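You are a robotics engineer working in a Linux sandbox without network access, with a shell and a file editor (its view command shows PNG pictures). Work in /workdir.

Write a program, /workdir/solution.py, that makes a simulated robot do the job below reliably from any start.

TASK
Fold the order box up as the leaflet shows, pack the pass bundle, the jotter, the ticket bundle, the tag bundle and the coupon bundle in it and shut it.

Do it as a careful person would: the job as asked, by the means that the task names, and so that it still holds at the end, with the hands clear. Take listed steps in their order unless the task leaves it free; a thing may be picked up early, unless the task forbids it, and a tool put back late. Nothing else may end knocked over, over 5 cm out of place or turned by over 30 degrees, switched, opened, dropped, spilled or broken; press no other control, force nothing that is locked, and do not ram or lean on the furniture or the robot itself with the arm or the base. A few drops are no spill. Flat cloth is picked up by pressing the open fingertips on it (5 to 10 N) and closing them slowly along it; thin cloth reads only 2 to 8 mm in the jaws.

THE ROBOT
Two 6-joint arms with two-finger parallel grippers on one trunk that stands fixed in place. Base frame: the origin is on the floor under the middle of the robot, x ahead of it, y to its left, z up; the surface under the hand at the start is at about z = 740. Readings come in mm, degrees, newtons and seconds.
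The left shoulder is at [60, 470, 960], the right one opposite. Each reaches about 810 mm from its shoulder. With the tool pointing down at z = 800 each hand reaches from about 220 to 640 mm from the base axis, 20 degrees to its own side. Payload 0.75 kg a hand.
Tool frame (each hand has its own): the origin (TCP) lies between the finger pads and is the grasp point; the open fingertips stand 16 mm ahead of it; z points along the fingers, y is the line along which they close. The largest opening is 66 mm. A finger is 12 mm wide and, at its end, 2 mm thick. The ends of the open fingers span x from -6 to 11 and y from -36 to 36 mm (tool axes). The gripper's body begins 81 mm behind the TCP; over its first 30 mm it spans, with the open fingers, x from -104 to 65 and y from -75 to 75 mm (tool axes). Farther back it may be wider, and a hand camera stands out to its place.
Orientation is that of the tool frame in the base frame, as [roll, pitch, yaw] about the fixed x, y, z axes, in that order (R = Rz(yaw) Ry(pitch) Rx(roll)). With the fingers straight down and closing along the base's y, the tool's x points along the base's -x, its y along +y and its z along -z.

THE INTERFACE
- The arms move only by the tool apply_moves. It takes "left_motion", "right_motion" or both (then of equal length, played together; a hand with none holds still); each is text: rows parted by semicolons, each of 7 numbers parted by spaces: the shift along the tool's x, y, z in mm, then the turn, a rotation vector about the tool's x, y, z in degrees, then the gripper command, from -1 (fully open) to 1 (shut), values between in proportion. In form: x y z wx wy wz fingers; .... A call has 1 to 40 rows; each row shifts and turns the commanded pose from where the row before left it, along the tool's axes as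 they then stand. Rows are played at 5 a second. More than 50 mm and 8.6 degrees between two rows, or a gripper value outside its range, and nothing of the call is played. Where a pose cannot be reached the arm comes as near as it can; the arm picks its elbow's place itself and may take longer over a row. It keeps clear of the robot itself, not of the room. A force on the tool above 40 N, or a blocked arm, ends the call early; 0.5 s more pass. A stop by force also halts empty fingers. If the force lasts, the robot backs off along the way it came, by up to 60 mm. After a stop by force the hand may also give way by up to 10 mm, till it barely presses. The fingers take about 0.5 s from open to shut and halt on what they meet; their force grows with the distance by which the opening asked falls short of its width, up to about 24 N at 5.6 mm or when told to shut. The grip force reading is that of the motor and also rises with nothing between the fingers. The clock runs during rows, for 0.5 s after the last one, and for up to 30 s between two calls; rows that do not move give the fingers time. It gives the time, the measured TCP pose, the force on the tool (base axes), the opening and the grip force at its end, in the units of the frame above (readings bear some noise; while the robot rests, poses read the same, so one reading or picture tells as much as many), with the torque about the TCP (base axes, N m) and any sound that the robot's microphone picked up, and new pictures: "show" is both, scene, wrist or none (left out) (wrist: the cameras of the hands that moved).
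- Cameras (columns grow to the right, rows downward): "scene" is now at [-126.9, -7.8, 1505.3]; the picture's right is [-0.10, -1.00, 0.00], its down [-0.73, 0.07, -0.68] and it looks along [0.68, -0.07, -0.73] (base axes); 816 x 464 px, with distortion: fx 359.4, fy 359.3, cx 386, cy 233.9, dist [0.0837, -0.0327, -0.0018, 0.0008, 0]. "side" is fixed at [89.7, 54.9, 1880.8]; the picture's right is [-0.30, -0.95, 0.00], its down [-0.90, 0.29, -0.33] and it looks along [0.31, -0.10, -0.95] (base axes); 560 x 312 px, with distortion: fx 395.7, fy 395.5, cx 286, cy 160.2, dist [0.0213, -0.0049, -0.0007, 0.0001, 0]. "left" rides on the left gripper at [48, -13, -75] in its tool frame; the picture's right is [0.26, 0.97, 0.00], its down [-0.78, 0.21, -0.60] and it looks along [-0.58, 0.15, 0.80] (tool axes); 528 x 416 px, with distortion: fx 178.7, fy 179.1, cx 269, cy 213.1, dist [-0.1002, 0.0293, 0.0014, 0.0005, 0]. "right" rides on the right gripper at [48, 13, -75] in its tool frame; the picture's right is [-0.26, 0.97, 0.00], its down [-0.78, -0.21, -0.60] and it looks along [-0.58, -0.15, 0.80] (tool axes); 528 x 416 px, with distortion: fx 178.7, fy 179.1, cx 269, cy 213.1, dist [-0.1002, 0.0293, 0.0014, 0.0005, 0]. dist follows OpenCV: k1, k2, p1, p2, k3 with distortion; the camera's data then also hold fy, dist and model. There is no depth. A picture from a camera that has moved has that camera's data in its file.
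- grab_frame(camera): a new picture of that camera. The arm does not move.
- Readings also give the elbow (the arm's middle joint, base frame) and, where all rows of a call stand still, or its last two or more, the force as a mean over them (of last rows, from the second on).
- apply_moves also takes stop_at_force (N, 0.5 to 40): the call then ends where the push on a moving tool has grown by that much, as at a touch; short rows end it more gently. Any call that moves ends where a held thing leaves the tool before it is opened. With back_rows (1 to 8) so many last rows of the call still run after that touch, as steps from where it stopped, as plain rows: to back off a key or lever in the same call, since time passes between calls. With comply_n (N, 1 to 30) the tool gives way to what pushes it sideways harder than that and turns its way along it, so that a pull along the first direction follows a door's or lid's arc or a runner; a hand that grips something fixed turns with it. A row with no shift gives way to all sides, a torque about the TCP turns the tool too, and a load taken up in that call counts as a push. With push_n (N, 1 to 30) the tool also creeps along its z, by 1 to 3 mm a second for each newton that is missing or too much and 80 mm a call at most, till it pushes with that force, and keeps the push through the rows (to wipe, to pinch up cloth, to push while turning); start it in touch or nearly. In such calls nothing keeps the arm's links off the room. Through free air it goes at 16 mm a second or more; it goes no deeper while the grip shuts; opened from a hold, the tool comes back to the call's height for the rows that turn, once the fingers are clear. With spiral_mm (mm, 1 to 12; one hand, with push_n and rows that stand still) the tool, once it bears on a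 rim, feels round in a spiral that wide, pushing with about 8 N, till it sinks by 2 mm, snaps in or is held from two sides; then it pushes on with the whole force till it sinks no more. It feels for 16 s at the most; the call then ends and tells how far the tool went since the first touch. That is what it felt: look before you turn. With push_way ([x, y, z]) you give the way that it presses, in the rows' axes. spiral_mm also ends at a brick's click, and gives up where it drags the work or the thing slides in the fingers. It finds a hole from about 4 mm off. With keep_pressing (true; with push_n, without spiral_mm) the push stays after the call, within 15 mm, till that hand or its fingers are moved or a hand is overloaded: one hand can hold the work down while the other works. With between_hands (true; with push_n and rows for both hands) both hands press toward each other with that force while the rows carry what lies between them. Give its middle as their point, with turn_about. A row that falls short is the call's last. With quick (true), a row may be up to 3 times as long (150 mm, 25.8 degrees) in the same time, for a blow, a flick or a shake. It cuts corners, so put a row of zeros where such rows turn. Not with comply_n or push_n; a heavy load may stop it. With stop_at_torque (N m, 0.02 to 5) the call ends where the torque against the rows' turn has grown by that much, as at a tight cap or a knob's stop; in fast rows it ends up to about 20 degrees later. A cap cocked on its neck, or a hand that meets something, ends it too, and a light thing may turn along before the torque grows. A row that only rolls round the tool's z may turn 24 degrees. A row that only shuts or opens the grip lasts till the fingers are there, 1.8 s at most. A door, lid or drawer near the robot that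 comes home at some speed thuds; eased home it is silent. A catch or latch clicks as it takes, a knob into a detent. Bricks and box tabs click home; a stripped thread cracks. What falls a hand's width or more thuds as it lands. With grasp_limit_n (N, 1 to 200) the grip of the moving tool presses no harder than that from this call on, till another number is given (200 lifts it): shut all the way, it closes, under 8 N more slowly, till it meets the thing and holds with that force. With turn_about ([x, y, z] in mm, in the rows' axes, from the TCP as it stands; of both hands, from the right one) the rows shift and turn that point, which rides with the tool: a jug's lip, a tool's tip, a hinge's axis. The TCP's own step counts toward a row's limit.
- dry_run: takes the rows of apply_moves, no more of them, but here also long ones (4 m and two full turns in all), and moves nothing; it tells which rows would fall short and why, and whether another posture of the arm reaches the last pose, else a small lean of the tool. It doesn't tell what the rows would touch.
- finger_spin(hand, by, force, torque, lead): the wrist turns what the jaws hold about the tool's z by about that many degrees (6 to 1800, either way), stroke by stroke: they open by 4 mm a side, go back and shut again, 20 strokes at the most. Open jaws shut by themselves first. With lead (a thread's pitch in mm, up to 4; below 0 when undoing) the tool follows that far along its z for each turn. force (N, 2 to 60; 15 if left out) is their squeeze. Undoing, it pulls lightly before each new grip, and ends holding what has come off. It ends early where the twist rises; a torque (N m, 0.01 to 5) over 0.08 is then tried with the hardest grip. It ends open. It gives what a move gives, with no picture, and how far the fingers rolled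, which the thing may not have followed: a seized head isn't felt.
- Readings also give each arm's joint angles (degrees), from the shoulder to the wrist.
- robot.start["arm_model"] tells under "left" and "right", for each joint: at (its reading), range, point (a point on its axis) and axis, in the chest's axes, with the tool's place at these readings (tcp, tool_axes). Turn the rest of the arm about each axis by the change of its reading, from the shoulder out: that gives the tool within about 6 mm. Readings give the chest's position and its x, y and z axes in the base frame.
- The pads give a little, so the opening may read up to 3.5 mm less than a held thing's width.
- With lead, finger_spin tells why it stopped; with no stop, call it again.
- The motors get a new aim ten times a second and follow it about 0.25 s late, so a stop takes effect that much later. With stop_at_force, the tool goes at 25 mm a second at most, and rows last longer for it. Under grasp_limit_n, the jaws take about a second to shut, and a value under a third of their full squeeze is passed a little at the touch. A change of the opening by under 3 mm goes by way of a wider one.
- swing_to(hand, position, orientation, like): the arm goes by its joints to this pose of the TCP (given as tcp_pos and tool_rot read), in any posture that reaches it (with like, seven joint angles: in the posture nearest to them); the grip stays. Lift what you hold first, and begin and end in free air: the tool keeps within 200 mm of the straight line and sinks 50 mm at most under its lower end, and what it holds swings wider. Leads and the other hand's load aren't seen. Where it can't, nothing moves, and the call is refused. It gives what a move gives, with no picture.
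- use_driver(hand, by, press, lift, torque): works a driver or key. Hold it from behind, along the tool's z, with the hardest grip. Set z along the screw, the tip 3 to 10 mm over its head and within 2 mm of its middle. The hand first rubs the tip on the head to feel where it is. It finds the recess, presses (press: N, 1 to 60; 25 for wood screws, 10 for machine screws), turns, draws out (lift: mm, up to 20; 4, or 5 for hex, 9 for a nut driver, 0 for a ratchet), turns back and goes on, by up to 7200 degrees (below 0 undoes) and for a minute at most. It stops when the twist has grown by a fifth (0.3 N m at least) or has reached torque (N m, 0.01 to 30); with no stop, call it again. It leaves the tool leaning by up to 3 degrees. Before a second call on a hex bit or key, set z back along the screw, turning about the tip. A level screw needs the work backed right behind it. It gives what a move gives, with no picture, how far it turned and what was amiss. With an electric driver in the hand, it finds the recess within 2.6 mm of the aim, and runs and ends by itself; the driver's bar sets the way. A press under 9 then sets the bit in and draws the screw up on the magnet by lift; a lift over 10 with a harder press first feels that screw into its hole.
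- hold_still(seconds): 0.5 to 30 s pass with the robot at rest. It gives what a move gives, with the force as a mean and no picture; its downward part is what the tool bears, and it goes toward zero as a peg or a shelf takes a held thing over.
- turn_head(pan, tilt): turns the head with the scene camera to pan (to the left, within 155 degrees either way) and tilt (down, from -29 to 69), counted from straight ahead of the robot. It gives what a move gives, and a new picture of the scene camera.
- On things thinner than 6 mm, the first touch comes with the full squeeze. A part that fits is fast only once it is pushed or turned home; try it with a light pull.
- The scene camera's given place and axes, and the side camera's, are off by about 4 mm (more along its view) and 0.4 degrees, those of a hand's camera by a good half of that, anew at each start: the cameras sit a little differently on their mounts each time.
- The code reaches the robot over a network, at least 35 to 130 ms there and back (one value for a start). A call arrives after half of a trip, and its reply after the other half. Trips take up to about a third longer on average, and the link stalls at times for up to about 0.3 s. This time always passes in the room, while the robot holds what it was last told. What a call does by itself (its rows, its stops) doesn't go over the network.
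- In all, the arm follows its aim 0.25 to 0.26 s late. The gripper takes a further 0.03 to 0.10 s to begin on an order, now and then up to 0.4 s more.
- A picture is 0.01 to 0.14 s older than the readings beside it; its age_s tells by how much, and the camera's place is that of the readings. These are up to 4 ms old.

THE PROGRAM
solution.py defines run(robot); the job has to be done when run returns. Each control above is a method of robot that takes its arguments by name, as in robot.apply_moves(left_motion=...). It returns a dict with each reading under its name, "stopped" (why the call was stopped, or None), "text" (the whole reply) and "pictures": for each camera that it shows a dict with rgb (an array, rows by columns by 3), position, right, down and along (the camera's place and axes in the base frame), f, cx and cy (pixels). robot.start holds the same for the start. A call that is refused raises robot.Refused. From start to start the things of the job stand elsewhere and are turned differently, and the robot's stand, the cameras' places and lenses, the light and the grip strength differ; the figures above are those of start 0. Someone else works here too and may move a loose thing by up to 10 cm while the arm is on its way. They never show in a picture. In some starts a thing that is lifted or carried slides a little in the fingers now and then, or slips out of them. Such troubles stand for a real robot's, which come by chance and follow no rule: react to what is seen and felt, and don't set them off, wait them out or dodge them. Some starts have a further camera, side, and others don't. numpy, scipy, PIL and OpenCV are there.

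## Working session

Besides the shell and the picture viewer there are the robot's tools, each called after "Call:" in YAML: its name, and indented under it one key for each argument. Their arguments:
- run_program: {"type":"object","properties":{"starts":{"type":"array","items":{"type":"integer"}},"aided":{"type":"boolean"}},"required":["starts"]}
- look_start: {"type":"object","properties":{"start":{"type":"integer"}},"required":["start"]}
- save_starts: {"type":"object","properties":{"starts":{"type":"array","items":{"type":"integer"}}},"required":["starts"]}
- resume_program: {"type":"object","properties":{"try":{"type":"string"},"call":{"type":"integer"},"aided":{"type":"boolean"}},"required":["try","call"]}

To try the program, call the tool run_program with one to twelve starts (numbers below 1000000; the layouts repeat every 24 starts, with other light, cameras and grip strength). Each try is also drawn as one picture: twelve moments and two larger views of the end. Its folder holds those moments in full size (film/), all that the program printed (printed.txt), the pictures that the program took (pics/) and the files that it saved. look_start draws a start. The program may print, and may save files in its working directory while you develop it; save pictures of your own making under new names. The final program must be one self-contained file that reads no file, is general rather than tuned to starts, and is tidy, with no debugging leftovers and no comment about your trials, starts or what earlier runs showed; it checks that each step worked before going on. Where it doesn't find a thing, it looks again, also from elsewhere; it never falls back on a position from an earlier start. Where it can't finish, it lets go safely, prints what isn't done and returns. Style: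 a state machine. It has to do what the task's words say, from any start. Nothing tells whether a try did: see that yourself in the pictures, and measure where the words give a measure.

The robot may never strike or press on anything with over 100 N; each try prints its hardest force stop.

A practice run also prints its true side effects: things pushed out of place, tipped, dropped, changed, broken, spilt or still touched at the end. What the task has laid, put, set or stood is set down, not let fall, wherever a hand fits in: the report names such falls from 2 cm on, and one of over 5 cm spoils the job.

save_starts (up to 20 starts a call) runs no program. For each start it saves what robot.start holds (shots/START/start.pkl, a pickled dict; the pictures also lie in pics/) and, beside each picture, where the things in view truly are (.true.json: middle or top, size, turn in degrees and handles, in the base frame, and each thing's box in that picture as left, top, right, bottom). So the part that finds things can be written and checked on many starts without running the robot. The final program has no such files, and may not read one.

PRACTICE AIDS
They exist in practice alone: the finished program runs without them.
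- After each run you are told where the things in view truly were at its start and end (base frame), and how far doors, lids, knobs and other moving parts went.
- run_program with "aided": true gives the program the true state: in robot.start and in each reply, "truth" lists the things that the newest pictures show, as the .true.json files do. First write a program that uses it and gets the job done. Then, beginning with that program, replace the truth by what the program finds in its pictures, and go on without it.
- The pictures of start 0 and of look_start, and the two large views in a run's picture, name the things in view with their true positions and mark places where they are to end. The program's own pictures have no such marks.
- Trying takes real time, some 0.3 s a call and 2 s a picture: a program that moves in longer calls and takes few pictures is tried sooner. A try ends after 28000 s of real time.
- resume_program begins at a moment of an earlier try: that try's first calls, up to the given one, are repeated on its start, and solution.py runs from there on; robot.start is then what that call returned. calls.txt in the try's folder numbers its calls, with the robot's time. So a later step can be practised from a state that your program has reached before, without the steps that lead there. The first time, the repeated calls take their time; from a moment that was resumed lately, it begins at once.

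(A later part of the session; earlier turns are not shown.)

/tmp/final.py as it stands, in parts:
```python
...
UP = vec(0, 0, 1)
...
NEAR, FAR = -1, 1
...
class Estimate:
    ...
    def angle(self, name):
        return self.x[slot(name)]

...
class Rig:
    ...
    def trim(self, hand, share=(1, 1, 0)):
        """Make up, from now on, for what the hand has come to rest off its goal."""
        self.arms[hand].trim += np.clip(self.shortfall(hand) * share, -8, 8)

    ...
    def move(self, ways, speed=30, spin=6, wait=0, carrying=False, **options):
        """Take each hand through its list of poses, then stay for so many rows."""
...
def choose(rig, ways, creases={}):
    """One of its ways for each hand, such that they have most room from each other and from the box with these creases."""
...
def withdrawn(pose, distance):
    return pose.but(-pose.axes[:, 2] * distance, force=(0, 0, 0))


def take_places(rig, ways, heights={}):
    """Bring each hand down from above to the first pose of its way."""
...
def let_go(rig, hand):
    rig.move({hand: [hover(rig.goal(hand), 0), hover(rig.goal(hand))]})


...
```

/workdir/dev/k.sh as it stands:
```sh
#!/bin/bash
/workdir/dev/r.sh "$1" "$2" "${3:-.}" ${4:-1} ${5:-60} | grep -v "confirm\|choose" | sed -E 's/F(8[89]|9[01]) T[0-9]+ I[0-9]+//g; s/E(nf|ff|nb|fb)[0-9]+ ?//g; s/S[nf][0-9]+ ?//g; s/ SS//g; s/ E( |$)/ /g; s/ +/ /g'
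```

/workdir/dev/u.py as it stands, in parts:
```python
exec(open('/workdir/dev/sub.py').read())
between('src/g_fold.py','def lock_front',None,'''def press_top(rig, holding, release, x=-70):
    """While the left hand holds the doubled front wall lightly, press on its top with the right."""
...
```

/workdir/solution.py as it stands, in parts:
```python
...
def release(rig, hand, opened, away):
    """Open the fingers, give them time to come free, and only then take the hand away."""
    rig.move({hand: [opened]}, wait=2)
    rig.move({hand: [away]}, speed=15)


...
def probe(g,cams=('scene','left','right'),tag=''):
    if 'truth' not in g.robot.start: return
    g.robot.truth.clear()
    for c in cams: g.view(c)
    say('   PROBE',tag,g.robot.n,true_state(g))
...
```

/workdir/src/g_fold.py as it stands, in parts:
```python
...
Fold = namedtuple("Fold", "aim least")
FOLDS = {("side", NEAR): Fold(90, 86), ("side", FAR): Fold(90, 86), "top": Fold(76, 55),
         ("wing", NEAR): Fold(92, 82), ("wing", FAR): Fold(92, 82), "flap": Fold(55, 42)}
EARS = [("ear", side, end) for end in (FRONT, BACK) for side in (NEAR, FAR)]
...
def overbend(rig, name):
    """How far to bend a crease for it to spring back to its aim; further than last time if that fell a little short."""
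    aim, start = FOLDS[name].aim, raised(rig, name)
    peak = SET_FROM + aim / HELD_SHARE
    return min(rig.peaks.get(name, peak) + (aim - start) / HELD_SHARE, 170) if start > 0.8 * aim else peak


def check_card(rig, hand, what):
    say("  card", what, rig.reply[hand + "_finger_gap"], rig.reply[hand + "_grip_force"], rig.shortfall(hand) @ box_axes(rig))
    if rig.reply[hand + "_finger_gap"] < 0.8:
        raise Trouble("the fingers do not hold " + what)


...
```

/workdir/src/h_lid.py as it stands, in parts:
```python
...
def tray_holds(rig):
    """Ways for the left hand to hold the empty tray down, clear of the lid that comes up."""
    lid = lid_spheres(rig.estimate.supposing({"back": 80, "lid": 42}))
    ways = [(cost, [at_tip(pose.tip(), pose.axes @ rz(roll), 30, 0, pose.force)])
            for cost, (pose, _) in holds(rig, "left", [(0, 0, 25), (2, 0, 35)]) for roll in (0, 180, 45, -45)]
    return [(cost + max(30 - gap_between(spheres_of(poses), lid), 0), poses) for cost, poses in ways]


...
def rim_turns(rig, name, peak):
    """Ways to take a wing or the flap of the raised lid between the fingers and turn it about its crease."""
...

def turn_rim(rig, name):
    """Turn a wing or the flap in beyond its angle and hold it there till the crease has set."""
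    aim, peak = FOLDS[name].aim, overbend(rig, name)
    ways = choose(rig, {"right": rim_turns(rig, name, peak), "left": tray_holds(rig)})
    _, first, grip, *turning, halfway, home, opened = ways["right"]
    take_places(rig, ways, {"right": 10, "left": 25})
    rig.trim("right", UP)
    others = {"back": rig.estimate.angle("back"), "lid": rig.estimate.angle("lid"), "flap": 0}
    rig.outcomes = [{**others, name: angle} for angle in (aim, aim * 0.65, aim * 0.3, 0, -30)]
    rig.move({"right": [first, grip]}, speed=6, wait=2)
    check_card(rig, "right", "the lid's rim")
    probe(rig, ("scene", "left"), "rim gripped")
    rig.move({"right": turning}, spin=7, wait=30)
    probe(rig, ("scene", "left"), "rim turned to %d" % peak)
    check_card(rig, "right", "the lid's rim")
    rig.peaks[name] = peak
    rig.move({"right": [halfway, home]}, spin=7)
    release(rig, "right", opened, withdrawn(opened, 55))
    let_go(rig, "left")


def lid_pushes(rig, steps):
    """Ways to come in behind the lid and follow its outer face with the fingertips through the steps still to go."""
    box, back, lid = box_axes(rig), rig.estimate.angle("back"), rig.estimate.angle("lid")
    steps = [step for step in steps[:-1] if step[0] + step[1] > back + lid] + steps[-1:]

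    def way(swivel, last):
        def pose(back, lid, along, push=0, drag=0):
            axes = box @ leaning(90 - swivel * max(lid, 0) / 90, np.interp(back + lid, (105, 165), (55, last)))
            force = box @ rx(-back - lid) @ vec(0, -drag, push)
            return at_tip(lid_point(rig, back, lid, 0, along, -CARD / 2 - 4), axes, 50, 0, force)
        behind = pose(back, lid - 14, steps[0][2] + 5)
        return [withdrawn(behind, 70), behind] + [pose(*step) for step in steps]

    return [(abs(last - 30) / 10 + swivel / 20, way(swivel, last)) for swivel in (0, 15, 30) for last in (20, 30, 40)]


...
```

```bash
cd /workdir && for s in 82 84 87; do echo == $s; awk '/MARK raise the back wall/{f=1} /MARK pack the pass/{f=0} f' runs/083_start$s/out.txt | grep -v "confirm\|choose" | sed -E 's/F(8[89]|9[01]) T[0-9]+ I[0-9]+//g; s/E(nf|ff|nb|fb)[0-9]+ ?//g; s/S[nf][0-9]+ ?//g; s/ +/ /g' | cut -c1-200; done
```

```text
== 82
== MARK raise the back wall call 343 t 645.7 (392 11 -5.4) B39 L8 P13 || (397 12 -6) B90 L20 P16 
 card the lid's rim 1.9 33.1 [-1.3 0.6 0.8]
 PROBE rim gripped 349 || (397 11 -6) P16 
 PROBE rim turned to 155 353 || (397 12 -6) B56 L12 P-36 Wn152 
 card the lid's rim 1.9 33.3 [-0. 0.5 -0.2]
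 fit [95.7 95.7 95.2 87. 86.8] [716, 726, 718, 473, 471] (392 11 -5.6) B37 L9 P-15 Wn75 || (397 11 -6) B56 L12 P-16 Wn89 
 card the lid's rim 1.9 33.1 [0.2 0.7 1.8]
 PROBE rim gripped 367 || (397 12 -6) P-16 Wn75 
 PROBE rim turned to 170 371 || (396 12 -6) B58 L4 P-28 Wn153 
 card the lid's rim 4.6 33.2 [ 3.3 1.8 -0.7]
 fit [95. 95.1 95. 86.8 87. ] [691, 699, 697, 464, 469] (392 10 -4.3) B36 L9 Wn72 || (397 11 -5) B59 L4 P2 Wn91 
 card the lid's rim 1.9 33.5 [0.6 0.8 1.5]
 PROBE rim gripped 385 || (396 11 -5) P2 Wn71 
 PROBE rim turned to 155 389 || (396 12 -5) B54 L11 P-34 Wn152 
 card the lid's rim 1.9 32.6 [ 0.6 0.4 -0.6]
 fit [93.5 93.4 93.3 84.7 84.6] [654, 658, 656, 418, 416] (391 11 -4.6) B35 L9 P-14 Wn92 || (396 12 -5) B54 L11 P-14 Wn92 
== MARK turn in the near wing call 397 t 770.9 (391 11 -4.6) B35 L9 P-14 Wn92 || (396 12 -5) B54 L11 P-14 Wn92 
 card the lid's rim 1.9 32.5 [ 1.1 -1.5 0.5]
 PROBE rim gripped 403 || (396 12 -5) P-14 
 PROBE rim turned to 155 407 || (395 12 -5) B46 L6 P-36 Wf150 
 card the lid's rim 2.2 32.4 [-2.3 3. 2.9]
 fit [92.7 92.7 92.8 85.1 83. ] [600, 600, 604, 424, 387] (390 11 -4.8) B35 L9 P-15 Wn92 Wf89 || (395 12 -5) B38 L5 P-16 Wn92 Wf150 
== MARK turn in the far wing call 415 t 814.0 (390 11 -4.8) B35 L9 P-15 Wn92 Wf89 || (395 12 -5) B38 L5 P-16 Wn92 Wf150 
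 card the lid's rim 1.9 33.1 [ 1. -0.2 0.8]
 PROBE rim gripped 421 || (395 12 -5) B38 L5 P-15 
 PROBE rim turned to 97 425 || (395 12 -5) B35 L9 P97 
 card the lid's rim 1.9 33.0 [ 0.6 -1.3 0.9]
 fit [95.2 95.1 94.7 88.7 89. ] [703, 700, 691, 553, 559] (391 11 -4.9) B32 L12 P54 Wn92 Wf89 || (395 12 -5) B35 L9 P55 Wn92 
== MARK turn in the lid's flap call 433 t 853.2 (391 11 -4.9) B32 L12 P54 Wn92 Wf89 || (395 12 -5) B35 L9 P55 Wn92 
 drag grip 8.4 33.2
 PROBE gripped 439 || (395 13 -5) 
 PROBE dragged 441 || (358 0 84) 
 PROBE released 444 || (358 0 84) 
 reseat [-1.6 1.2 1.5] [3.9, -7.6, 23.5]
 PROBE left 448 || (358 0 84) 
 fit [90.9] [611] (353 -1 84.1) B32 L12 P54 Wn92 Wf89 || (358 0 84) 
 transfer pass bundle left 11
 see pass bundle left [366. 379. 158.] 0.77 rival 0.27 [0.77, 0.41] off [5.6 2.2] 0 z0 tilt 0
 touch 1.0 [-1.8, 1.8, 16.6]
 see pass bundle left [367.5 180.8 167. ] 0.61 rival 0.09 [0.61, 0.04] off [4.3 1.2] 0 z30 tilt 0
 slid -1.0
 down [-0.8 -0.4 -0. ]
 see pass bundle left [340.6 39.5 174.1] 0.90 rival 0.75 [0.15, 0.9] off [3.3 0.9] 1 z3 tilt 0
== 84
== MARK raise the back wall call 356 t 681.6 (387 18 -4.9) B38 L8 P13 || (387 17 -5) B90 L15 P16 
 card the lid's rim 2.1 20.1 [ 1.2 -0.4 0.1]
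 PROBE rim gripped 362 || (386 17 -5) P16 
 PROBE rim turned to 155 366 || (386 18 -6) B57 L8 P-27 Wn146 
 card the lid's rim 3.2 20.3 [ 1.6 0.9 -0.7]
 fit [95.7 95.7 89.2 92.7 87.2] [686, 693, 499, 593, 460] (385 20 -5.3) B38 L6 P-5 Wn77 || (385 19 -6) B56 L8 P-6 Wn86 
 card the lid's rim 2.1 19.5 [0.2 2.6 0.3]
 PROBE rim gripped 380 || (385 19 -6) P-6 Wn76 
 PROBE rim turned to 170 384 || (385 20 -6) B58 P-24 Wn151 
 card the lid's rim 5.3 20.1 [ 4.5 2.4 -2.1]
 fit [96. 96.1 93.1 88.1 87.9] [688, 696, 639, 474, 470] (385 21 -3.8) B35 L8 Wn75 || (385 20 -4) B58 P-2 Wn91 
 card the lid's rim 2.1 19.4 [-0.2 -0.2 -0.5]
 PROBE rim gripped 398 || (385 20 -4) P-2 Wn75 
 PROBE rim turned to 170 402 || (385 21 -5) B55 L4 P-26 Wn153 
 card the lid's rim 5.1 19.8 [ 2.6 3. -0.4]
 fit [96.3 96.2 96.4 87.8 87.7] [692, 697, 701, 467, 465] (384 21 -2.5) B32 L8 Wn90 || (385 20 -3) B56 L4 Wn91 
== MARK turn in the near wing call 410 t 808.3 (384 21 -2.5) B32 L8 Wn90 || (385 20 -3) B56 L4 Wn91 
 drag grip 8.7 19.9
 PROBE gripped 416 || (385 21 -3) 
 PROBE dragged 418 || (388 11 -8) 
 PROBE released 421 || (388 11 -8) 
 reseat [ 1.4 -0.8 1.4] [-0.1, -0.2, 24.1]
 PROBE left 425 || (388 11 -8) 
 fit [91.5] [583] (387 12 -7.4) B32 L8 Wn90 || (388 11 -8) B34 L6 Wn91 
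 card the lid's rim 2.1 20.6 [ 2. -1.6 0.5]
 PROBE rim gripped 435 || (388 11 -8) 
 PROBE rim turned to 155 439 || (387 11 -8) B54 L5 P-34 Wf149 
 card the lid's rim 2.7 20.1 [-4.2 3.7 1.4]
 fit [94. 94. 85.4 85.1 82.5] [579, 579, 395, 391, 351] (386 12 -7.8) B34 L8 P-12 Wn90 Wf88 || (386 11 -8) B38 L4 P-13 Wn91 Wf149 
== MARK turn in the far wing call 447 t 878.8 (386 12 -7.8) B34 L8 P-12 Wn90 Wf88 || (386 11 -8) B38 L4 P-13 Wn91 Wf149 
 card the lid's rim 2.1 19.5 [-1.5 -1.3 1.8]
 PROBE rim gripped 453 || (386 12 -8) B36 L4 P-11 
 PROBE rim turned to 97 457 || (386 13 -8) B33 L9 P96 
 card the lid's rim 2.1 20.2 [-1.4 -2. 0.2]
 fit [94.2 94.1 94.1 88.9 87.7] [687, 684, 684, 564, 533] (384 14 -7.8) B30 L12 P53 Wn90 Wf88 || (385 13 -8) B34 L9 P55 Wn91 
== MARK turn in the lid's flap call 465 t 918.4 (384 14 -7.8) B30 L12 P53 Wn90 Wf88 || (385 13 -8) B34 L9 P55 Wn91 
 drag grip 8.7 19.8
 PROBE gripped 471 || (385 13 -8) 
 PROBE dragged 473 || (355 -2 84) 
 PROBE released 476 || (355 -2 84) 
 reseat [-2.2 0.5 2. ] [3.3, -5.9, 21.8]
 PROBE left 480 || (355 -2 84) 
 fit [94.1] [636] (355 -2 84.0) B30 L12 P53 Wn90 Wf88 || (355 -2 84) 
 transfer pass bundle left 10
 see pass bundle left [281. 460. 100.] 0.81 rival 0.27 [0.81, 0.43] off [0.2 1. ] 1 z0 tilt 0
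 touch -0.4 [0.6, 1.0, 4.5]
 see pass bundle left [365.7 174.7 27.8] 0.49 rival 0.08 [0.49, 0.13] off [1.4 1.2] 1 z33 tilt 0
 slid -0.5
 down [-1.5 1. -1.2]
 see pass bundle left [340.1 39.7 -8. ] 0.88 rival 0.74 [0.14, 0.88] off [1. 0.8] -1 z3 tilt 0
== 87
== MARK raise the back wall call 381 t 672.5 (389 14 -3.4) B37 L12 P13 || (393 13 -3) B90 L19 P17 
 card the lid's rim 1.9 33.0 [-1.8 2.2 -0.8]
 PROBE rim gripped 387 || (393 13 -3) P17 
 PROBE rim turned to 155 391 || (393 14 -4) B53 L18 P-38 Wn152 
 card the lid's rim 1.9 32.4 [ 1.8 2.3 -2.4]
 fit [94.8 95. 94.9 88. 87.7] [676, 687, 686, 485, 479] (389 14 -3.5) B34 L11 P-13 Wn74 || (393 13 -4) B54 L18 P-17 Wn89 
 card the lid's rim 1.9 32.9 [0.5 0.5 0.1]
 PROBE rim gripped 405 || (393 13 -4) P-17 Wn74 
 PROBE rim turned to 170 409 || (393 14 -4) B56 L6 P-28 Wn153 
 card the lid's rim 4.8 32.7 [ 4.2 2.2 -1.9]
 fit [94.5 94.5 94.6 87.1 86.5] [664, 666, 672, 461, 446] (388 14 -2.6) B33 L12 P3 Wn86 || (393 14 -3) B56 L6 Wn91 
== MARK turn in the near wing call 417 t 754.4 (388 14 -2.6) B33 L12 P3 Wn86 || (393 14 -3) B56 L6 Wn91 
 drag grip 8.4 32.9
 PROBE gripped 423 || (393 14 -3) 
 PROBE dragged 425 || (391 13 -7) 
 PROBE released 428 || (391 12 -7) 
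 reseat [3.6 1.1 2.9] [4.4, -3.7, 26.7]
 PROBE left 432 || (391 12 -7) 
 fit [91.9] [639] (387 11 -7.4) B33 L12 P3 Wn86 || (391 12 -7) Wn91 
 card the lid's rim 1.9 33.0 [ 0.4 -1.6 0.7]
 PROBE rim gripped 442 || (391 12 -7) 
 PROBE rim turned to 155 446 || (391 12 -7) B51 L14 P-25 Wf149 
 card the lid's rim 2.4 33.4 [-4.6 4.9 1.4]
 fit [96.2 96.3 89.2 84.7 84.7] [743, 746, 564, 479, 478] (387 11 -7.4) B33 L12 P2 Wn86 Wf87 || (391 12 -7) B51 L14 Wn91 Wf149 
== MARK turn in the far wing call 454 t 822.0 (387 11 -7.4) B33 L12 P2 Wn86 Wf87 || (391 12 -7) B51 L14 Wn91 Wf149 
 card the lid's rim 1.9 33.1 [-0.2 -0.6 -0.4]
 PROBE rim gripped 460 || (391 12 -7) B34 L10 P2 
 PROBE rim turned to 97 464 || (391 12 -7) B30 L15 P96 
 card the lid's rim 1.9 32.8 [ 0.3 -2.7 -0.3]
 fit [95.5 95.4 95.7 89.5 89.2] [730, 727, 735, 592, 586] (388 11 -7.4) B30 L16 P54 Wn86 Wf87 || (391 12 -7) B30 L15 P55 Wn91 
== MARK turn in the lid's flap call 472 t 859.5 (388 11 -7.4) B30 L16 P54 Wn86 Wf87 || (391 12 -7) B30 L15 P55 Wn91 
 drag grip 8.4 33.0
 PROBE gripped 478 || (391 13 -7) 
 PROBE dragged 480 || (358 2 85) 
 PROBE released 483 || (358 2 85) 
 reseat [-0.8 -1. 1.6] [0.3, 0.1, 25.2]
 PROBE left 487 || (358 2 85) 
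 fit [89.7] [556] (354 2 84.6) B30 L16 P54 Wn86 Wf87 || (358 2 85) 
 transfer pass bundle left 11
 see pass bundle left [374. 458. 114.] 0.81 rival 0.26 [0.81, 0.35] off [-0.1 2.2] -1 z0 tilt 0
 touch -2.8 [-1.1, 0.7, 13.8]
 see pass bundle left [368.5 174.5 34.1] 0.50 rival 0.08 [0.5, 0.04] off [ 0.3 -5.7] -1 z30 tilt 1
 slid -1.9
 down [-0.2 2.4 -2.7]
 see pass bundle left [340. 46.5 -5.4] 0.89 rival 0.76 [0.12, 0.89] off [-2. -0.6] -0 z3 tilt 0
```

```bash
cd /workdir && cat src/b_box.py src/c_vision.py | head -420
```

```text
# ------------------------------------------------------------ the box model
# Box frame: the origin lies on the table under the middle of the base,
# X points to the far side wall, Y to the front wall, Z up.

CARD = 3.0
SIDE_X, WALL_Y, EAR_Y, WALL_HEIGHT = 96.5, 91.5, 88.0, 51.0
TOP_Y, INNER_Y, INNER_END = 142.5, 149.2, 198.4
LID_Y, WING_X, WING_END, FLAP_Y, FLAP_END = -142.6, 91.8, 135.2, -315.7, -359.0
NEAR, FAR = -1, 1
FRONT, BACK = 1, -1


class Panel:
    """A convex piece of the blank, hinged to its parent."""

    def __init__(self, parent, hinge, outward, outline):
        self.parent = parent
        self.hinge = vec(*hinge, 0)
        self.axis = np.cross(vec(*outward, 0), UP)
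        self.corners = np.array(outline, float)
        self.sides = np.roll(self.corners, -1, 0) - self.corners
        normals = unit(self.sides[:, ::-1] * [1, -1])
        self.normals = normals * np.sign(normals[0] @ (self.corners[0] - self.corners.mean(0)))
        self.limits = (self.normals * self.corners).sum(1)
        spans = [np.linspace(a, b, 2 + int((b - a) / 15)) for a, b in zip(self.corners.min(0), self.corners.max(0))]
        grid = np.stack(np.meshgrid(*spans, [0]), -1).reshape(-1, 3)
        self.grid = grid[self.contains(grid, 4)]

    def contains(self, points, margin=0.0):
        return (points[..., :2] @ self.normals.T < self.limits + margin).all(-1)


def make_panels():
    def both(*half):
        return list(half) + [(-x, y) for x, y in half[::-1]]

    panels = {
        "base": Panel(None, (0, 0), (0, 1), both((SIDE_X, -WALL_Y), (SIDE_X, WALL_Y))),
        "front": Panel("base", (0, WALL_Y), (0, 1), both((97.5, WALL_Y), (97.5, TOP_Y))),
        "top": Panel("front", (0, TOP_Y), (0, 1), both((93.5, TOP_Y), (93.5, INNER_Y))),
        "inner": Panel("top", (0, INNER_Y), (0, 1), both((93.6, INNER_Y), (91.1, INNER_END))),
        "back": Panel("base", (0, -WALL_Y), (0, -1), both((97.5, -WALL_Y), (97.5, LID_Y))),
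        "lid": Panel("back", (0, LID_Y), (0, -1), both((WING_X, LID_Y), (WING_X, FLAP_Y))),
        "flap": Panel("lid", (0, FLAP_Y), (0, -1), both((87.2, FLAP_Y), (76.2, FLAP_END))),
    }
    side = [(SIDE_X, -EAR_Y), (147.6, -EAR_Y), (147.6, EAR_Y), (SIDE_X, EAR_Y)]
    ear = [(99.6, EAR_Y), (145.7, EAR_Y), (145.7, 128.5), (135, 147.6), (99.6, 147.6)]
    wing = [(WING_X, -145), (113.8, -161.2), (127.3, -179.7), (WING_END, -197),
            (WING_END, -293.4), (WING_X, -309.7)]
    for s in (NEAR, FAR):
        panels["side", s] = Panel("base", (s * SIDE_X, 0), (s, 0), [(s * x, y) for x, y in side])
        panels["wing", s] = Panel("lid", (s * WING_X, 0), (s, 0), [(s * x, y) for x, y in wing])
        for e in (FRONT, BACK):
            panels["ear", s, e] = Panel(("side", s), (0, e * EAR_Y), (0, e),
                                        [(s * x, e * y) for x, y in ear])
    return panels


PANELS = make_panels()
NAMES = list(PANELS)


def panel_frames(place, angles):
    """For each panel the axes and origin that carry its flat drawing into the room."""
    frames = {"base": (rz(place[2]), vec(place[0], place[1], TABLE + CARD / 2))}
    for name, angle in zip(NAMES[1:], angles):
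        panel = PANELS[name]
        axes, origin = frames[panel.parent]
        folded = axes @ turn(panel.axis * angle)
        frames[name] = folded, origin + (axes - folded) @ panel.hinge
    return frames


def make_rim():
    """Points along all panels' edges: panel number, place and outward normal."""
    rim = []
    for number, panel in enumerate(PANELS.values()):
        for corner, side, normal in zip(panel.corners, panel.sides, panel.normals):
            length = np.linalg.norm(side)
            for along in np.linspace(3, length - 3, int(length / 6) if length > 12 else 0):
                rim.append([number, *(corner + side * along / length), 0, *normal, 0])
    rim = np.array(rim)
    return rim[:, 0].astype(int), rim[:, 1:4], rim[:, 4:]


RIM_PANEL, RIM_POINT, RIM_NORMAL = make_rim()


def card_depth(frames, eye, rays):
    """Distance along each ray to the nearest panel (inf where it meets none)."""
    depth = np.full(len(rays), np.inf)
    for name, (axes, origin) in frames.items():
        start, way = (eye - origin) @ axes, rays @ axes
        for face in (-CARD / 2, CARD / 2):
            distance = (face - start[2]) / (way[:, 2] + 1e-9)
            hit = (distance > 0) & PANELS[name].contains(start + distance[:, None] * way)
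            depth = np.where(hit, np.minimum(depth, distance), depth)
    return depth


# ------------------------------------------------------------------ seeing

class View:
    """One picture with its camera's data and the arms' readings."""

    def __init__(self, camera, picture, reply):
        self.camera = camera
        self.rgb = np.asarray(picture["rgb"])
        self.position = np.array(picture["position"], float)
        self.axes = np.array([picture["right"], picture["down"], picture["along"]], float).T
        self.focal = vec(picture["f"], picture.get("fy", picture["f"]))
        self.centre = vec(picture["cx"], picture["cy"])
        self.dist = picture.get("dist", [0] * 5)
        self.tools = {hand: read_pose(reply, hand) for hand in HANDS}
        self.joints = {hand: joint_angles(hand, *self.tools[hand]) for hand in HANDS}
        self.gaps = {hand: reply[hand + "_finger_gap"] for hand in HANDS}
        smooth = cv2.GaussianBlur(self.rgb.astype(np.float32), (0, 0), 0.7)
        self.light = smooth.mean(2)
        self.warmth = (smooth[..., 0] - smooth[..., 2]) / (3 * self.light + 30)
        self.black = np.float32((self.light < 0.3 * np.percentile(self.light, 80)) & (self.warmth < 0.07))

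    def project(self, pose, points):
        local = (points - pose[0]) @ pose[1]
        depth = np.maximum(local[..., 2], 1)
        x, y = local[..., 0] / depth, local[..., 1] / depth
        k1, k2, p1, p2, k3 = self.dist
        r2 = np.minimum(x * x + y * y, 5)
        scale = 1 + r2 * (k1 + r2 * (k2 + r2 * k3))
        u = x * scale + 2 * p1 * x * y + p2 * (r2 + 2 * x * x)
        v = y * scale + 2 * p2 * x * y + p1 * (r2 + 2 * y * y)
        return np.stack([u, v], -1) * self.focal + self.centre

    def shows(self, pose, points, border=4):
        pixels = self.project(pose, points)
        size = vec(*self.light.shape[::-1])
        ahead = unit(points - pose[0]) @ pose[1][:, 2] > 0.45
        return ahead & (pixels > border).all(-1) & (pixels < size - 1 - border).all(-1)


def sample(image, pixels):
    return map_coordinates(image, [pixels[..., 1], pixels[..., 0]], order=1, mode="nearest")


def hand_spheres(gap):
    """The gripper as spheres (x, y, z, radius) in its tool frame."""
    spheres = [(0, y, -93, 24) for y in (-60, -30, 0, 30, 60)]
    spheres += [(0, 0, z, 38) for z in (-120, -155, -190)]
    spheres += [(-50, 0, -120, 24), (-84, 0, -116, 30)]
    for s in (-1, 1):
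        for z in (13, 7, 0, -8, -17, -27, -38, -50, -65):
            taper = min(16 - z, 70) / 74
            spheres.append((3, s * (gap / 2 + 1 + 8 * taper), z, 5.5 + 15 * taper))
    return np.array(spheres, float)


PLACE, ANGLES = slice(0, 3), slice(3, 17)
ARM = {"left": slice(17, 26), "right": slice(26, 35)}
MOUNT = {"left": slice(35, 41), "right": slice(41, 47), "scene": slice(47, 53), "side": slice(53, 59)}
JITTER = vec(0.15, 0.15, 0.15, 0.06, 0.06, 0.06)
EDGE_NOISE, EDGE_BIAS = 0.8, 0.5


def slot(name):
    return 2 + NAMES.index(name)


class Estimate:
    """Box place, crease angles and the errors of arms and cameras, with their covariance.

    It is kept up to date by fitting the model's outline to the card's outline in pictures.
    """

    def __init__(self):
        self.x = np.zeros(59)
        self.x[:2] = 400, 40
        spread = np.zeros(59)
        spread[PLACE] = 10, 10, 3
        spread[ANGLES] = 0.05
        for hand in HANDS:
            spread[ARM[hand]] = 1.2, 0.6, 0.6, 2.5, 2.5, 2.5, 1.5, 1.5, 1.2
            spread[MOUNT[hand]] = 1.5, 1.5, 2.5, 0.2, 0.2, 0.2
        for camera in ("scene", "side"):
            spread[MOUNT[camera]] = 3, 3, 6, 0.35, 0.35, 0.35
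        self.cov = np.diag(spread**2)

    def take(self, other):
        self.x, self.cov = other.x.copy(), other.cov.copy()
        return self

    def angle(self, name):
        return self.x[slot(name)]

    def suppose(self, name, angle, spread):
        """Take a crease to be at this angle, give or take the spread."""
        i = slot(name)
        self.x[i] = angle
        self.cov[i, :] = self.cov[:, i] = 0
        self.cov[i, i] = spread**2

    def supposing(self, angles):
        """A copy in which the creases have about these angles."""
        trial = Estimate().take(self)
        for name, angle in angles.items():
            trial.suppose(name, angle, 8)
        return trial

    def settle(self):
        """Take the creases to stay as they are."""
        for name in NAMES[1:]:
            self.suppose(name, self.angle(name), 0.05)

    def loosen(self, shift, yaw):
        """Allow for the box having slid and turned."""
        self.cov[PLACE, PLACE] += np.diag([shift**2, shift**2, yaw**2])

    def frames(self, x=None):
        x = self.x if x is None else x
        return panel_frames(x[PLACE], x[ANGLES])

    def arm(self, hand, joints, x=None):
        """Where the tool and the joints truly are at these joint readings."""
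        error = (self.x if x is None else x)[ARM[hand]]
        position, axes, points, _ = chain(hand, joints + error[:6])
        return position + error[6:], axes, points + error[6:]

    def reading(self, hand, position, axes):
        """The joint readings at which the tool truly has this pose."""
        error = self.x[ARM[hand]]
        return joint_angles(hand, position - error[6:], axes) - error[:6]

    def camera(self, view, x=None, jitter=np.zeros(6)):
        x = self.x if x is None else x
        position, axes = view.position, view.axes
        if view.camera in HANDS:
            read_position, read_axes = view.tools[view.camera]
            true_position, true_axes, _ = self.arm(view.camera, view.joints[view.camera], x)
            change = true_axes @ read_axes.T
            position, axes = true_position + change @ (position - read_position), change @ axes
        error = x[MOUNT[view.camera]] + jitter
        return position + axes @ error[:3], axes @ turn(error[3:])

    def robot_hides(self, view, eye, points, margin):
        """Which points lie behind (or in line with) a part of the robot."""
        spheres = []
        for hand in HANDS:
            position, axes, joints = self.arm(hand, view.joints[hand])
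            local = hand_spheres(view.gaps[hand])
            if hand == view.camera:
                local = local[local[:, 2] > -70]
            else:
                local = np.vstack([local, (50, 0, -80, 30)])
                local[:, 3] += margin
                for a, b in (joints[1:3], joints[2:4]):
                    spheres += [(*(a + (b - a) * t), 42 + margin) for t in np.linspace(0, 1, 8)]
            spheres += list(np.c_[position + local[:, :3] @ axes.T, local[:, 3] + 1])
        spheres = np.array(spheres)
        centres = spheres[:, :3] - eye
        along = unit(points - eye) @ centres.T
        miss = (centres**2).sum(1) - along**2
        return ((along > 0) & (miss < spheres[:, 3]**2)).any(1)

    def outline(self, view, x, jitter, reach):
        """The model's edge points that this view should show against something other than card."""
        frames = self.frames(x)
        pose = self.camera(view, x, jitter)
        axes = np.array([frames[name][0] for name in NAMES])[RIM_PANEL]
        origins = np.array([frames[name][1] for name in NAMES])[RIM_PANEL]
        carry = lambda v: np.einsum("nij,nj->ni", axes, v)
        normals, faces = carry(RIM_NORMAL), axes[:, :, 2]
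        sight = unit(pose[0] - origins - carry(RIM_POINT))
        facing, edge_on = (faces * sight).sum(1), (normals * sight).sum(1)
        local = RIM_POINT - np.outer(np.sign(facing * edge_on), UP) * CARD / 2
        points = origins + carry(local)
        tangents = np.cross(faces, normals)
        outward = unit(np.cross(tangents, sight))
        outward *= np.sign((outward * normals).sum(1))[:, None]
        keep = view.shows(pose, points)
        scale = np.linalg.norm(points - pose[0], axis=1)[:, None] / view.focal[0]
        for step in (1.5, 2 + reach / 2):
            rays = unit(points + outward * (0.7 + scale * step) - pose[0])
            keep &= np.isinf(card_depth(frames, pose[0], rays))
        keep &= ~self.robot_hides(view, pose[0], points, 4 + reach / 2)
        keep &= (points[:, 0] - 180) * (pose[0][2] - 833) > (180 - pose[0][0]) * (833 - points[:, 2])
        pixels = view.project(pose, points)
        across = unit(view.project(pose, points + tangents) - pixels)[:, ::-1] * [1, -1]
        across *= np.sign((across * (view.project(pose, points + outward) - pixels)).sum(1))[:, None]
        keep &= sample(view.black, pixels - across * 2) + sample(view.black, pixels - across * (2 + reach)) < 1.5
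        return RIM_PANEL[keep], local[keep], pixels[keep], across[keep]

    @staticmethod
    def edge_offsets(view, pixels, across, reach):
        """How far out along each normal the card ends, and whether an edge was found there."""
        steps = np.arange(-reach - 1, reach + 1.01, 0.5)
        profile = sample(view.warmth, pixels[:, None] + steps[:, None] * across[:, None])
        drop = profile[:, :-4] - profile[:, 4:]
        steps = steps[2:-2]
        best = (drop * (1 - 0.4 * (steps / reach)**2)).argmax(1)
        peak = drop[np.arange(len(best)), best]
        weight = np.maximum(drop - 0.6 * peak[:, None], 0) * (abs(steps - steps[best, None]) <= 2)
        offsets = (weight * steps).sum(1) / (weight.sum(1) + 1e-9) + EDGE_BIAS
        return offsets, (peak > 0.03) & (best > 0) & (best < len(steps) - 1)

    def fit(self, views, reaches=(8, 5, 3, 3)):
        """Fit the estimate to the views; gives the share of the outline that then matches."""
        size = len(self.x)
        total = size + 6 * len(views)
        prior = np.zeros((total, total))
        prior[:size, :size] = np.linalg.inv(self.cov)
        prior[size:, size:] = np.diag(np.tile(JITTER, len(views))**-2.0)
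        mean = np.r_[self.x, np.zeros(total - size)]
        state = mean.copy()
        for reach in reaches:
            terms = [self.linearise(view, state, size + 6 * k, reach) for k, view in enumerate(views)]
            slopes, offsets, found = (np.concatenate(part) for part in zip(*terms))
            step = np.zeros(total)
            for width in (reach, reach / 2, reach / 4, max(reach / 6, 0.6)):
                misses = offsets - slopes @ step
                weights = found / (1 + (misses / width)**2)**2 / EDGE_NOISE**2
                information = prior + slopes.T @ (slopes * weights[:, None])
                step = np.linalg.solve(information, slopes.T @ (weights * offsets) + prior @ (mean - state))
            state += step
            self.x = state[:size].copy()
        self.cov = np.linalg.inv(information)[:size, :size]
        self.hits = np.sum(found & (abs(misses) < 1.5))
        self.misses = len(found) - self.hits
        return self.hits / (len(found) + 1)

    def linearise(self, view, state, first, reach):
        """Edge offsets in one view and their slopes by the state."""
        size, own = len(self.x), slice(first, first + 6)
        panel, local, pixels, across = self.outline(view, state[:size], state[own], reach)

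        def placed(s):
            frames = self.frames(s)
            axes = np.array([frames[name][0] for name in NAMES])[panel]
            return np.array([frames[name][1] for name in NAMES])[panel] + np.einsum("nij,nj->ni", axes, local)

        points, pose = placed(state), self.camera(view, state, state[own])
        parts = [PLACE, ANGLES, MOUNT[view.camera], own, ARM.get(view.camera, slice(0, 0))]
        slopes = np.zeros((len(panel), len(state)))
        for i in np.r_[tuple(parts)]:
            nudged = state.copy()
            nudged[i] += 0.01
            if i < ANGLES.stop:
                moved = view.project(pose, placed(nudged))
            else:
                moved = view.project(self.camera(view, nudged, nudged[own]), points)
            slopes[:, i] = ((moved - pixels) * across).sum(1) / 0.01
        return (slopes, *self.edge_offsets(view, pixels, across, reach))


def top_view(estimate, view, height, xs, ys):
    """The picture redrawn on a level plane (rows along x), and where the plane is seen."""
    points = np.stack([*np.meshgrid(xs, ys, indexing="ij"), np.full((len(xs), len(ys)), height)], -1)
    pose = estimate.camera(view)
    pixels = view.project(pose, points).astype(np.float32)
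    seen = view.shows(pose, points, 1)
    seen &= ~estimate.robot_hides(view, pose[0], points.reshape(-1, 3), 8).reshape(seen.shape)
    seen &= (points[..., 0] - 180) * (pose[0][2] - 833) > (180 - pose[0][0]) * (833 - height)
    return cv2.remap(view.rgb, pixels[..., 0], pixels[..., 1], cv2.INTER_LINEAR).astype(np.float32), seen


def find_box(estimate, view, yaws):
    """Place (x, y, yaw) at which the box, folded as estimated, best covers the card seen in a wide view."""
    cell = 5.0
    xs, ys = np.arange(-200, 1100, cell), np.arange(-750, 750, cell)
    rgb, seen = top_view(estimate, view, TABLE, xs, ys)
    warmth = (rgb[..., 0] - rgb[..., 2]) / (rgb.sum(2) + 30)
    middle = seen & (abs(xs - 430) < 200)[:, None] & (abs(ys) < 450)
    table, card = np.percentile(warmth[middle], (25, 90))
    vote = np.float32((np.clip((warmth - table) / (card - table), 0, 1) * 2 - 1) * seen)
    eye, centre = estimate.camera(view)[0], estimate.x[:2]
    best = (-1, None)
    for yaw in yaws:
        inside = np.zeros((161, 161), np.uint8)
        for name, (axes, origin) in panel_frames((*centre, yaw), estimate.x[ANGLES]).items():
            rays = origin + PANELS[name].corners @ axes[:, :2].T - eye
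            shadow = eye[:2] + rays[:, :2] * (TABLE - eye[2]) / rays[:, 2:]
            cv2.fillConvexPoly(inside, np.int32(((shadow - centre) / cell + 80)[:, ::-1] * 16), 1, shift=4)
        shape = np.float32(2.0 * inside - cv2.dilate(inside, np.ones((9, 9), np.uint8)))
        scores = cv2.matchTemplate(vote, shape, cv2.TM_CCORR)
        i, j = np.unravel_index(scores.argmax(), scores.shape)
        score = scores[i, j] / abs(shape).sum()
        if score > best[0]:
            best = score, vec(xs[i + 80], ys[j + 80], wrap(yaw))
    return best[1]
```

```bash
cd /workdir && python3 - <<'EOF'
import re
p='src/h_lid.py'
s=open(p).read()
old=s[s.index('def turn_rim(rig, name):'):s.index('def lid_pushes(rig, steps):')]
new='''def turn_rim(rig, name):
    """Turn a wing or the flap in beyond its angle and hold it there till the crease has set."""
    def expect(*angles):
        rig.outcomes = [{**others, name: angle} for angle in angles]

    aim, peak = FOLDS[name].aim, overbend(rig, name)
    others = {"back": rig.estimate.angle("back"), "lid": rig.estimate.angle("lid"), "flap": 0}
    ways = choose(rig, {"right": rim_turns(rig, name, peak), "left": tray_holds(rig)})
    _, first, grip, *turning, halfway, home, opened = ways["right"]
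    take_places(rig, ways, {"right": 10, "left": 25})
    rig.trim("right", UP)
    expect(rig.estimate.angle(name), 0, aim / 2, aim, -30)
    rig.move({"right": [first, grip]}, speed=6, wait=2)
    check_card(rig, "right", "the lid's rim")
    probe(rig, ("scene", "left"), "rim gripped")
    rig.move({"right": turning}, spin=7, wait=30)
    probe(rig, ("scene", "left"), "rim turned to %d" % peak)
    check_card(rig, "right", "the lid's rim")
    expect(aim, 0)
    rig.peaks[name] = peak
    rig.move({"right": [halfway, home]}, spin=7)
    release(rig, "right", opened, withdrawn(opened, 55))
    let_go(rig, "left")


'''
s=s.replace(old,new)
open(p,'w').write(s)
p='src/g_fold.py'
s=open(p).read()
s=s.replace('("wing", NEAR): Fold(92, 82), ("wing", FAR): Fold(92, 82)','("wing", NEAR): Fold(92, 72), ("wing", FAR): Fold(92, 72)')
open(p,'w').write(s)
EOF
python3 dev/final.py && python3 dev/lint.py solution.py; grep -nE "say\(|probe\(|mark\(|traceback|truth|start [0-9]|run [0-9]" solution.py; wc -l solution.py; cat dev/final.py
```

```text
2068 lines
unused globals []
method? Job survey
method? Job decide
method? Job slide
method? Job work
method? Job inspect
method? Job recover
method? Job finish
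method? Job give_up
unused attrs set()
longest line 130 over 125: 7
2067 solution.py
#!/usr/bin/env python3
"build the tidy solution"
import glob,re,sys
src=open('/workdir/src/0_head.txt').read()+'\n'.join(open(f).read().strip('\n')+'\n\n' for f in sorted(glob.glob('/workdir/src/[a-y]_*.py')))
src='\n'.join(l for l in src.split('\n') if not re.match(r'\s*(say|probe|mark)\(',l)).rstrip('\n')+'\n'
compile(src,'solution.py','exec')
open(sys.argv[1] if len(sys.argv)>1 else '/workdir/solution.py','w').write(src)
print(len(src.split('\n')),'lines')
```

Call:
run_program:
  starts: [88,89,90,91,92,93,94,95,96,97,98,99]

```text
start 88: the program ran to its end; ended at 1049 s after 504 calls; force stops 0; side effects: none; picture: runs/084_start88/film.png
truly, at the start (base frame, mm): order box middle [355.0, -29.0, 741.0], turned 153.0 degrees; pass bundle middle [326.0, 323.0, 748.0], turned 171.0 degrees; order box inside top [354.0, -31.0, 743.0], turned 153.0 degrees; jotter middle [445.0, 409.0, 748.0], turned -120.0 degrees; ticket bundle middle [434.0, -422.0, 748.0], turned 75.0 degrees; tag bundle middle [537.0, -433.0, 748.0], turned 113.0 degrees; coupon bundle middle [524.0, -286.0, 748.0], turned -24.0 degrees; order box left back ear middle [411.0, -189.0, 741.0], turned to 0.0 degrees (shut 90.0, open 0.0); order box left lid wing middle [349.0, -287.0, 741.0], turned to 0.0 degrees (shut 90.0, open 0.0); order box right front ear middle [300.0, 131.0, 741.0], turned to -0.0 degrees (shut 90.0, open 0.0); order box back wall middle [302.0, -134.0, 741.0], turned to -0.0 degrees (shut 90.0, open 0.0); order box lid middle [251.0, -234.0, 741.0], turned to -0.0 degrees (shut 90.0, open 0.0); order box front wall middle [408.0, 75.0, 741.0], turned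 to -0.0 degrees (shut 90.0, open 0.0); order box wall top middle [421.0, 101.0, 741.0], turned to -0.0 degrees (shut 90.0, open 0.0); order box inner wall middle [434.0, 126.0, 741.0], turned to -0.0 degrees (shut 90.0, open 0.0); order box right side middle [246.0, 26.0, 741.0], turned to 0.0 degrees (shut 90.0, open 0.0)
truly, at the end (base frame, mm): order box middle [411.0, 12.0, 741.0], turned -174.0 degrees; pass bundle middle [447.0, 35.0, 751.0], turned 96.0 degrees; order box inside top [411.0, 10.0, 743.0], turned -174.0 degrees; jotter middle [449.0, 31.0, 767.0], turned 97.0 degrees; ticket bundle middle [369.0, 27.0, 751.0], turned -83.0 degrees; tag bundle middle [368.0, 26.0, 767.0], turned 97.0 degrees; coupon bundle middle [419.0, -48.0, 751.0], turned 6.0 degrees; order box wall top middle [401.0, 100.0, 793.0], turned to 84.6 degrees (shut 90.0, open 0.0); order box front wall middle [401.0, 103.0, 767.0], turned to 89.5 degrees (shut 90.0, open 0.0); order box right front ear middle [334.0, 92.0, 767.0], turned to 89.6 degrees (shut 90.0, open 0.0); order box inner wall middle [402.0, 96.0, 768.0], turned to 94.7 degrees (shut 90.0, open 0.0); order box right back ear middle [353.0, -84.0, 767.0], turned to 89.6 degrees (shut 90.0, open 0.0); order box lid flap middle [402.0, 91.0, 765.0], turned to 85.1 degrees (shut 90.0, open 0.0); order box left front ear middle [468.0, 107.0, 767.0], turned to 89.6 degrees (shut 90.0, open 0.0); order box back wall middle [421.0, -80.0, 767.0], turned to 87.7 degrees (shut 90.0, open 0.0)
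truly, parts that move: order box left back ear turns from 90 (shut) to 0 (open) degrees: 0 at the start, -34.1 to 144.5 on the way, 84.5 at the end; order box left lid wing turns from 90 (shut) to 0 (open) degrees: 0 at the start, 0 to 151.1 on the way, 88.8 at the end; order box right front ear turns from 90 (shut) to 0 (open) degrees: -0 at the start, -62.2 to 147.8 on the way, 89.6 at the end; order box back wall turns from 90 (shut) to 0 (open) degrees: -0 at the start, -0.2 to 90.5 on the way, 87.7 at the end; order box lid turns from 90 (shut) to 0 (open) degrees: -0 at the start, -0.2 to 94.5 on the way, 94.5 at the end; order box front wall turns from 90 (shut) to 0 (open) degrees: -0 at the start, -0.2 to 90.6 on the way, 89.5 at the end; order box wall top turns from 90 (shut) to 0 (open) degrees: -0 at the start, -0 to 88.9 on the way, 84.6 at the end; order box inner wall turns from 90 (shut) to 0 (open) degrees: -0 at the start, -0 to 123.5 on the way, 94.7 at the end

start 89: the program ran to its end; ended at 1120 s after 572 calls; force stops 0; side effects: none; picture: runs/084_start89/film.png
truly, at the start (base frame, mm): order box middle [353.0, -62.0, 741.0], turned -167.0 degrees; pass bundle middle [361.0, 237.0, 748.0], turned -36.0 degrees; order box inside top [354.0, -64.0, 743.0], turned -167.0 degrees; jotter middle [580.0, 320.0, 748.0], turned 22.0 degrees; ticket bundle middle [255.0, -612.0, 748.0], turned -95.0 degrees; tag bundle middle [329.0, -493.0, 748.0], turned -162.0 degrees; coupon bundle middle [517.0, -464.0, 748.0], turned 170.0 degrees; order box front wall middle [328.0, 52.0, 741.0], turned to -0.0 degrees (shut 90.0, open 0.0); order box wall top middle [322.0, 81.0, 741.0], turned to -0.0 degrees (shut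 90.0, open 0.0); order box right front ear middle [209.0, 26.0, 741.0], turned to -0.0 degrees (shut 90.0, open 0.0); order box inner wall middle [316.0, 108.0, 741.0], turned to -0.0 degrees (shut 90.0, open 0.0); order box right lid wing middle [295.0, -313.0, 741.0], turned to 0.0 degrees (shut 90.0, open 0.0); order box right side middle [234.0, -89.0, 741.0], turned to 0.0 degrees (shut 90.0, open 0.0); order box lid middle [403.0, -286.0, 741.0], turned to 0.0 degrees (shut 90.0, open 0.0); order box lid flap middle [427.0, -391.0, 741.0], turned to 0.0 degrees (shut 90.0, open 0.0); order box left front ear middle [447.0, 79.0, 741.0], turned to -0.0 degrees (shut 90.0, open 0.0)
truly, at the end (base frame, mm): order box middle [411.0, 17.0, 741.0], turned -173.0 degrees; pass bundle middle [449.0, 40.0, 751.0], turned -84.0 degrees; order box inside top [412.0, 15.0, 743.0], turned -173.0 degrees; jotter middle [449.0, 38.0, 767.0], turned -83.0 degrees; ticket bundle middle [366.0, 30.0, 751.0], turned -82.0 degrees; tag bundle middle [367.0, 27.0, 767.0], turned 98.0 degrees; coupon bundle middle [417.0, -46.0, 751.0], turned 7.0 degrees; order box wall top middle [401.0, 105.0, 792.0], turned to 94.7 degrees (shut 90.0, open 0.0); order box front wall middle [400.0, 108.0, 767.0], turned to 89.5 degrees (shut 90.0, open 0.0); order box right front ear middle [334.0, 97.0, 767.0], turned to 89.6 degrees (shut 90.0, open 0.0); order box right back ear middle [354.0, -79.0, 767.0], turned to 89.5 degrees (shut 90.0, open 0.0); order box inner wall middle [401.0, 101.0, 767.0], turned to 84.4 degrees (shut 90.0, open 0.0); order box lid flap middle [402.0, 97.0, 765.0], turned to 85.1 degrees (shut 90.0, open 0.0); order box left front ear middle [468.0, 113.0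, 767.0], turned to 89.6 degrees (shut 90.0, open 0.0); order box back wall middle [422.0, -75.0, 767.0], turned to 87.6 degrees (shut 90.0, open 0.0)
truly, parts that move: order box front wall turns from 90 (shut) to 0 (open) degrees: -0 at the start, -0.3 to 90.6 on the way, 89.5 at the end; order box wall top turns from 90 (shut) to 0 (open) degrees: -0 at the start, -0 to 123.8 on the way, 94.7 at the end; order box right front ear turns from 90 (shut) to 0 (open) degrees: -0 at the start, -45 to 148 on the way, 89.6 at the end; order box inner wall turns from 90 (shut) to 0 (open) degrees: -0 at the start, -2.5 to 109.5 on the way, 84.4 at the end; order box right lid wing turns from 90 (shut) to 0 (open) degrees: 0 at the start, 0 to 151.8 on the way, 88.3 at the end; order box right side turns from 90 (shut) to 0 (open) degrees: 0 at the start, 0 to 152.9 on the way, 89.8 at the end; order box lid turns from 90 (shut) to 0 (open) degrees: 0 at the start, -0.1 to 94.5 on the way, 94.5 at the end; order box lid flap turns from 90 (shut) to 0 (open) degrees: 0 at the start, -36.9 to 96.4 on the way, 85.1 at the end

start 90: the program ran to its end; ended at 1089 s after 551 calls; force stops 0; side effects: none; picture: runs/084_start90/film.png
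truly, at the start (base frame, mm): order box middle [388.0, -62.0, 741.0], turned 159.0 degrees; pass bundle middle [320.0, 214.0, 748.0], turned 28.0 degrees; order box inside top [388.0, -63.0, 743.0], turned 159.0 degrees; jotter middle [519.0, 336.0, 748.0], turned 141.0 degrees; ticket bundle middle [305.0, -466.0, 748.0], turned 177.0 degrees; tag bundle middle [509.0, -497.0, 748.0], turned -84.0 degrees; coupon bundle middle [673.0, -378.0, 748.0], turned -111.0 degrees; order box front wall middle [430.0, 48.0, 741.0], turned to -0.0 degrees (shut 90.0, open 0.0); order box right front ear middle [317.0, 92.0, 741.0], turned to -0.0 degrees (shut 90.0, open 0.0); order box right side middle [274.0, -18.0, 741.0], turned to 0.0 degrees (shut 90.0, open 0.0); order box wall top middle [441.0, 75.0, 741.0], turned to -0.0 degrees (shut 90.0, open 0.0); order box inner wall middle [451.0, 101.0, 741.0], turned to -0.0 degrees (shut 90.0, open 0.0); order box lid middle [305.0, -276.0, 741.0], turned to 0.0 degrees (shut 90.0, open 0.0); order box left lid wing middle [409.0, -319.0, 741.0], turned to 0.0 degrees (shut 90.0, open 0.0); order box lid flap middle [267.0, -376.0, 741.0], turned to 0.0 degrees (shut 90.0, open 0.0); order box left front ear middle [544.0, 4.0, 741.0], turned to -0.0 degrees (shut 90.0, open 0.0)
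truly, at the end (base frame, mm): order box middle [411.0, 5.0, 741.0], turned -174.0 degrees; pass bundle middle [448.0, 26.0, 751.0], turned -85.0 degrees; order box inside top [411.0, 3.0, 743.0], turned -174.0 degrees; jotter middle [449.0, 29.0, 767.0], turned 95.0 degrees; ticket bundle middle [368.0, 19.0, 751.0], turned 96.0 degrees; tag bundle middle [366.0, 26.0, 767.0], turned -84.0 degrees; coupon bundle middle [417.0, -56.0, 751.0], turned -174.0 degrees; order box wall top middle [402.0, 93.0, 792.0], turned to 94.8 degrees (shut 90.0, open 0.0); order box right back ear middle [353.0, -90.0, 767.0], turned to 89.5 degrees (shut 90.0, open 0.0); order box front wall middle [402.0, 96.0, 767.0], turned to 89.5 degrees (shut 90.0, open 0.0); order box right front ear middle [335.0, 86.0, 767.0], turned to 89.6 degrees (shut 90.0, open 0.0); order box inner wall middle [402.0, 89.0, 767.0], turned to 84.6 degrees (shut 90.0, open 0.0); order box back wall middle [421.0, -87.0, 767.0], turned to 87.6 degrees (shut 90.0, open 0.0); order box lid flap middle [403.0, 84.0, 765.0], turned to 85.0 degrees (shut 90.0, open 0.0); order box left front ear middle [469.0, 100.0, 767.0], turned to 89.6 degrees (shut 90.0, open 0.0)
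truly, parts that move: order box front wall turns from 90 (shut) to 0 (open) degrees: -0 at the start, -0.2 to 90.7 on the way, 89.5 at the end; order box right front ear turns from 90 (shut) to 0 (open) degrees: -0 at the start, -44.5 to 144.1 on the way, 89.6 at the end; order box right side turns from 90 (shut) to 0 (open) degrees: 0 at the start, 0 to 150.8 on the way, 89.7 at the end; order box wall top turns from 90 (shut) to 0 (open) degrees: -0 at the start, -0 to 123.5 on the way, 94.8 at the end; order box inner wall turns from 90 (shut) to 0 (open) degrees: -0 at the start, -0.6 to 108.6 on the way, 84.6 at the end; order box lid turns from 90 (shut) to 0 (open) degrees: 0 at the start, -0.2 to 94.5 on the way, 94.5 at the end; order box left lid wing turns from 90 (shut) to 0 (open) degrees: 0 at the start, 0 to 150.2 on the way, 88 at the end; order box lid flap turns from 90 (shut) to 0 (open) degrees: 0 at the start, -35 to 97.8 on the way, 85 at the end

start 91: the program ran to its end; ended at 1088 s after 536 calls; force stops 1, the hardest at 40 N; side effects: none; picture: runs/084_start91/film.png
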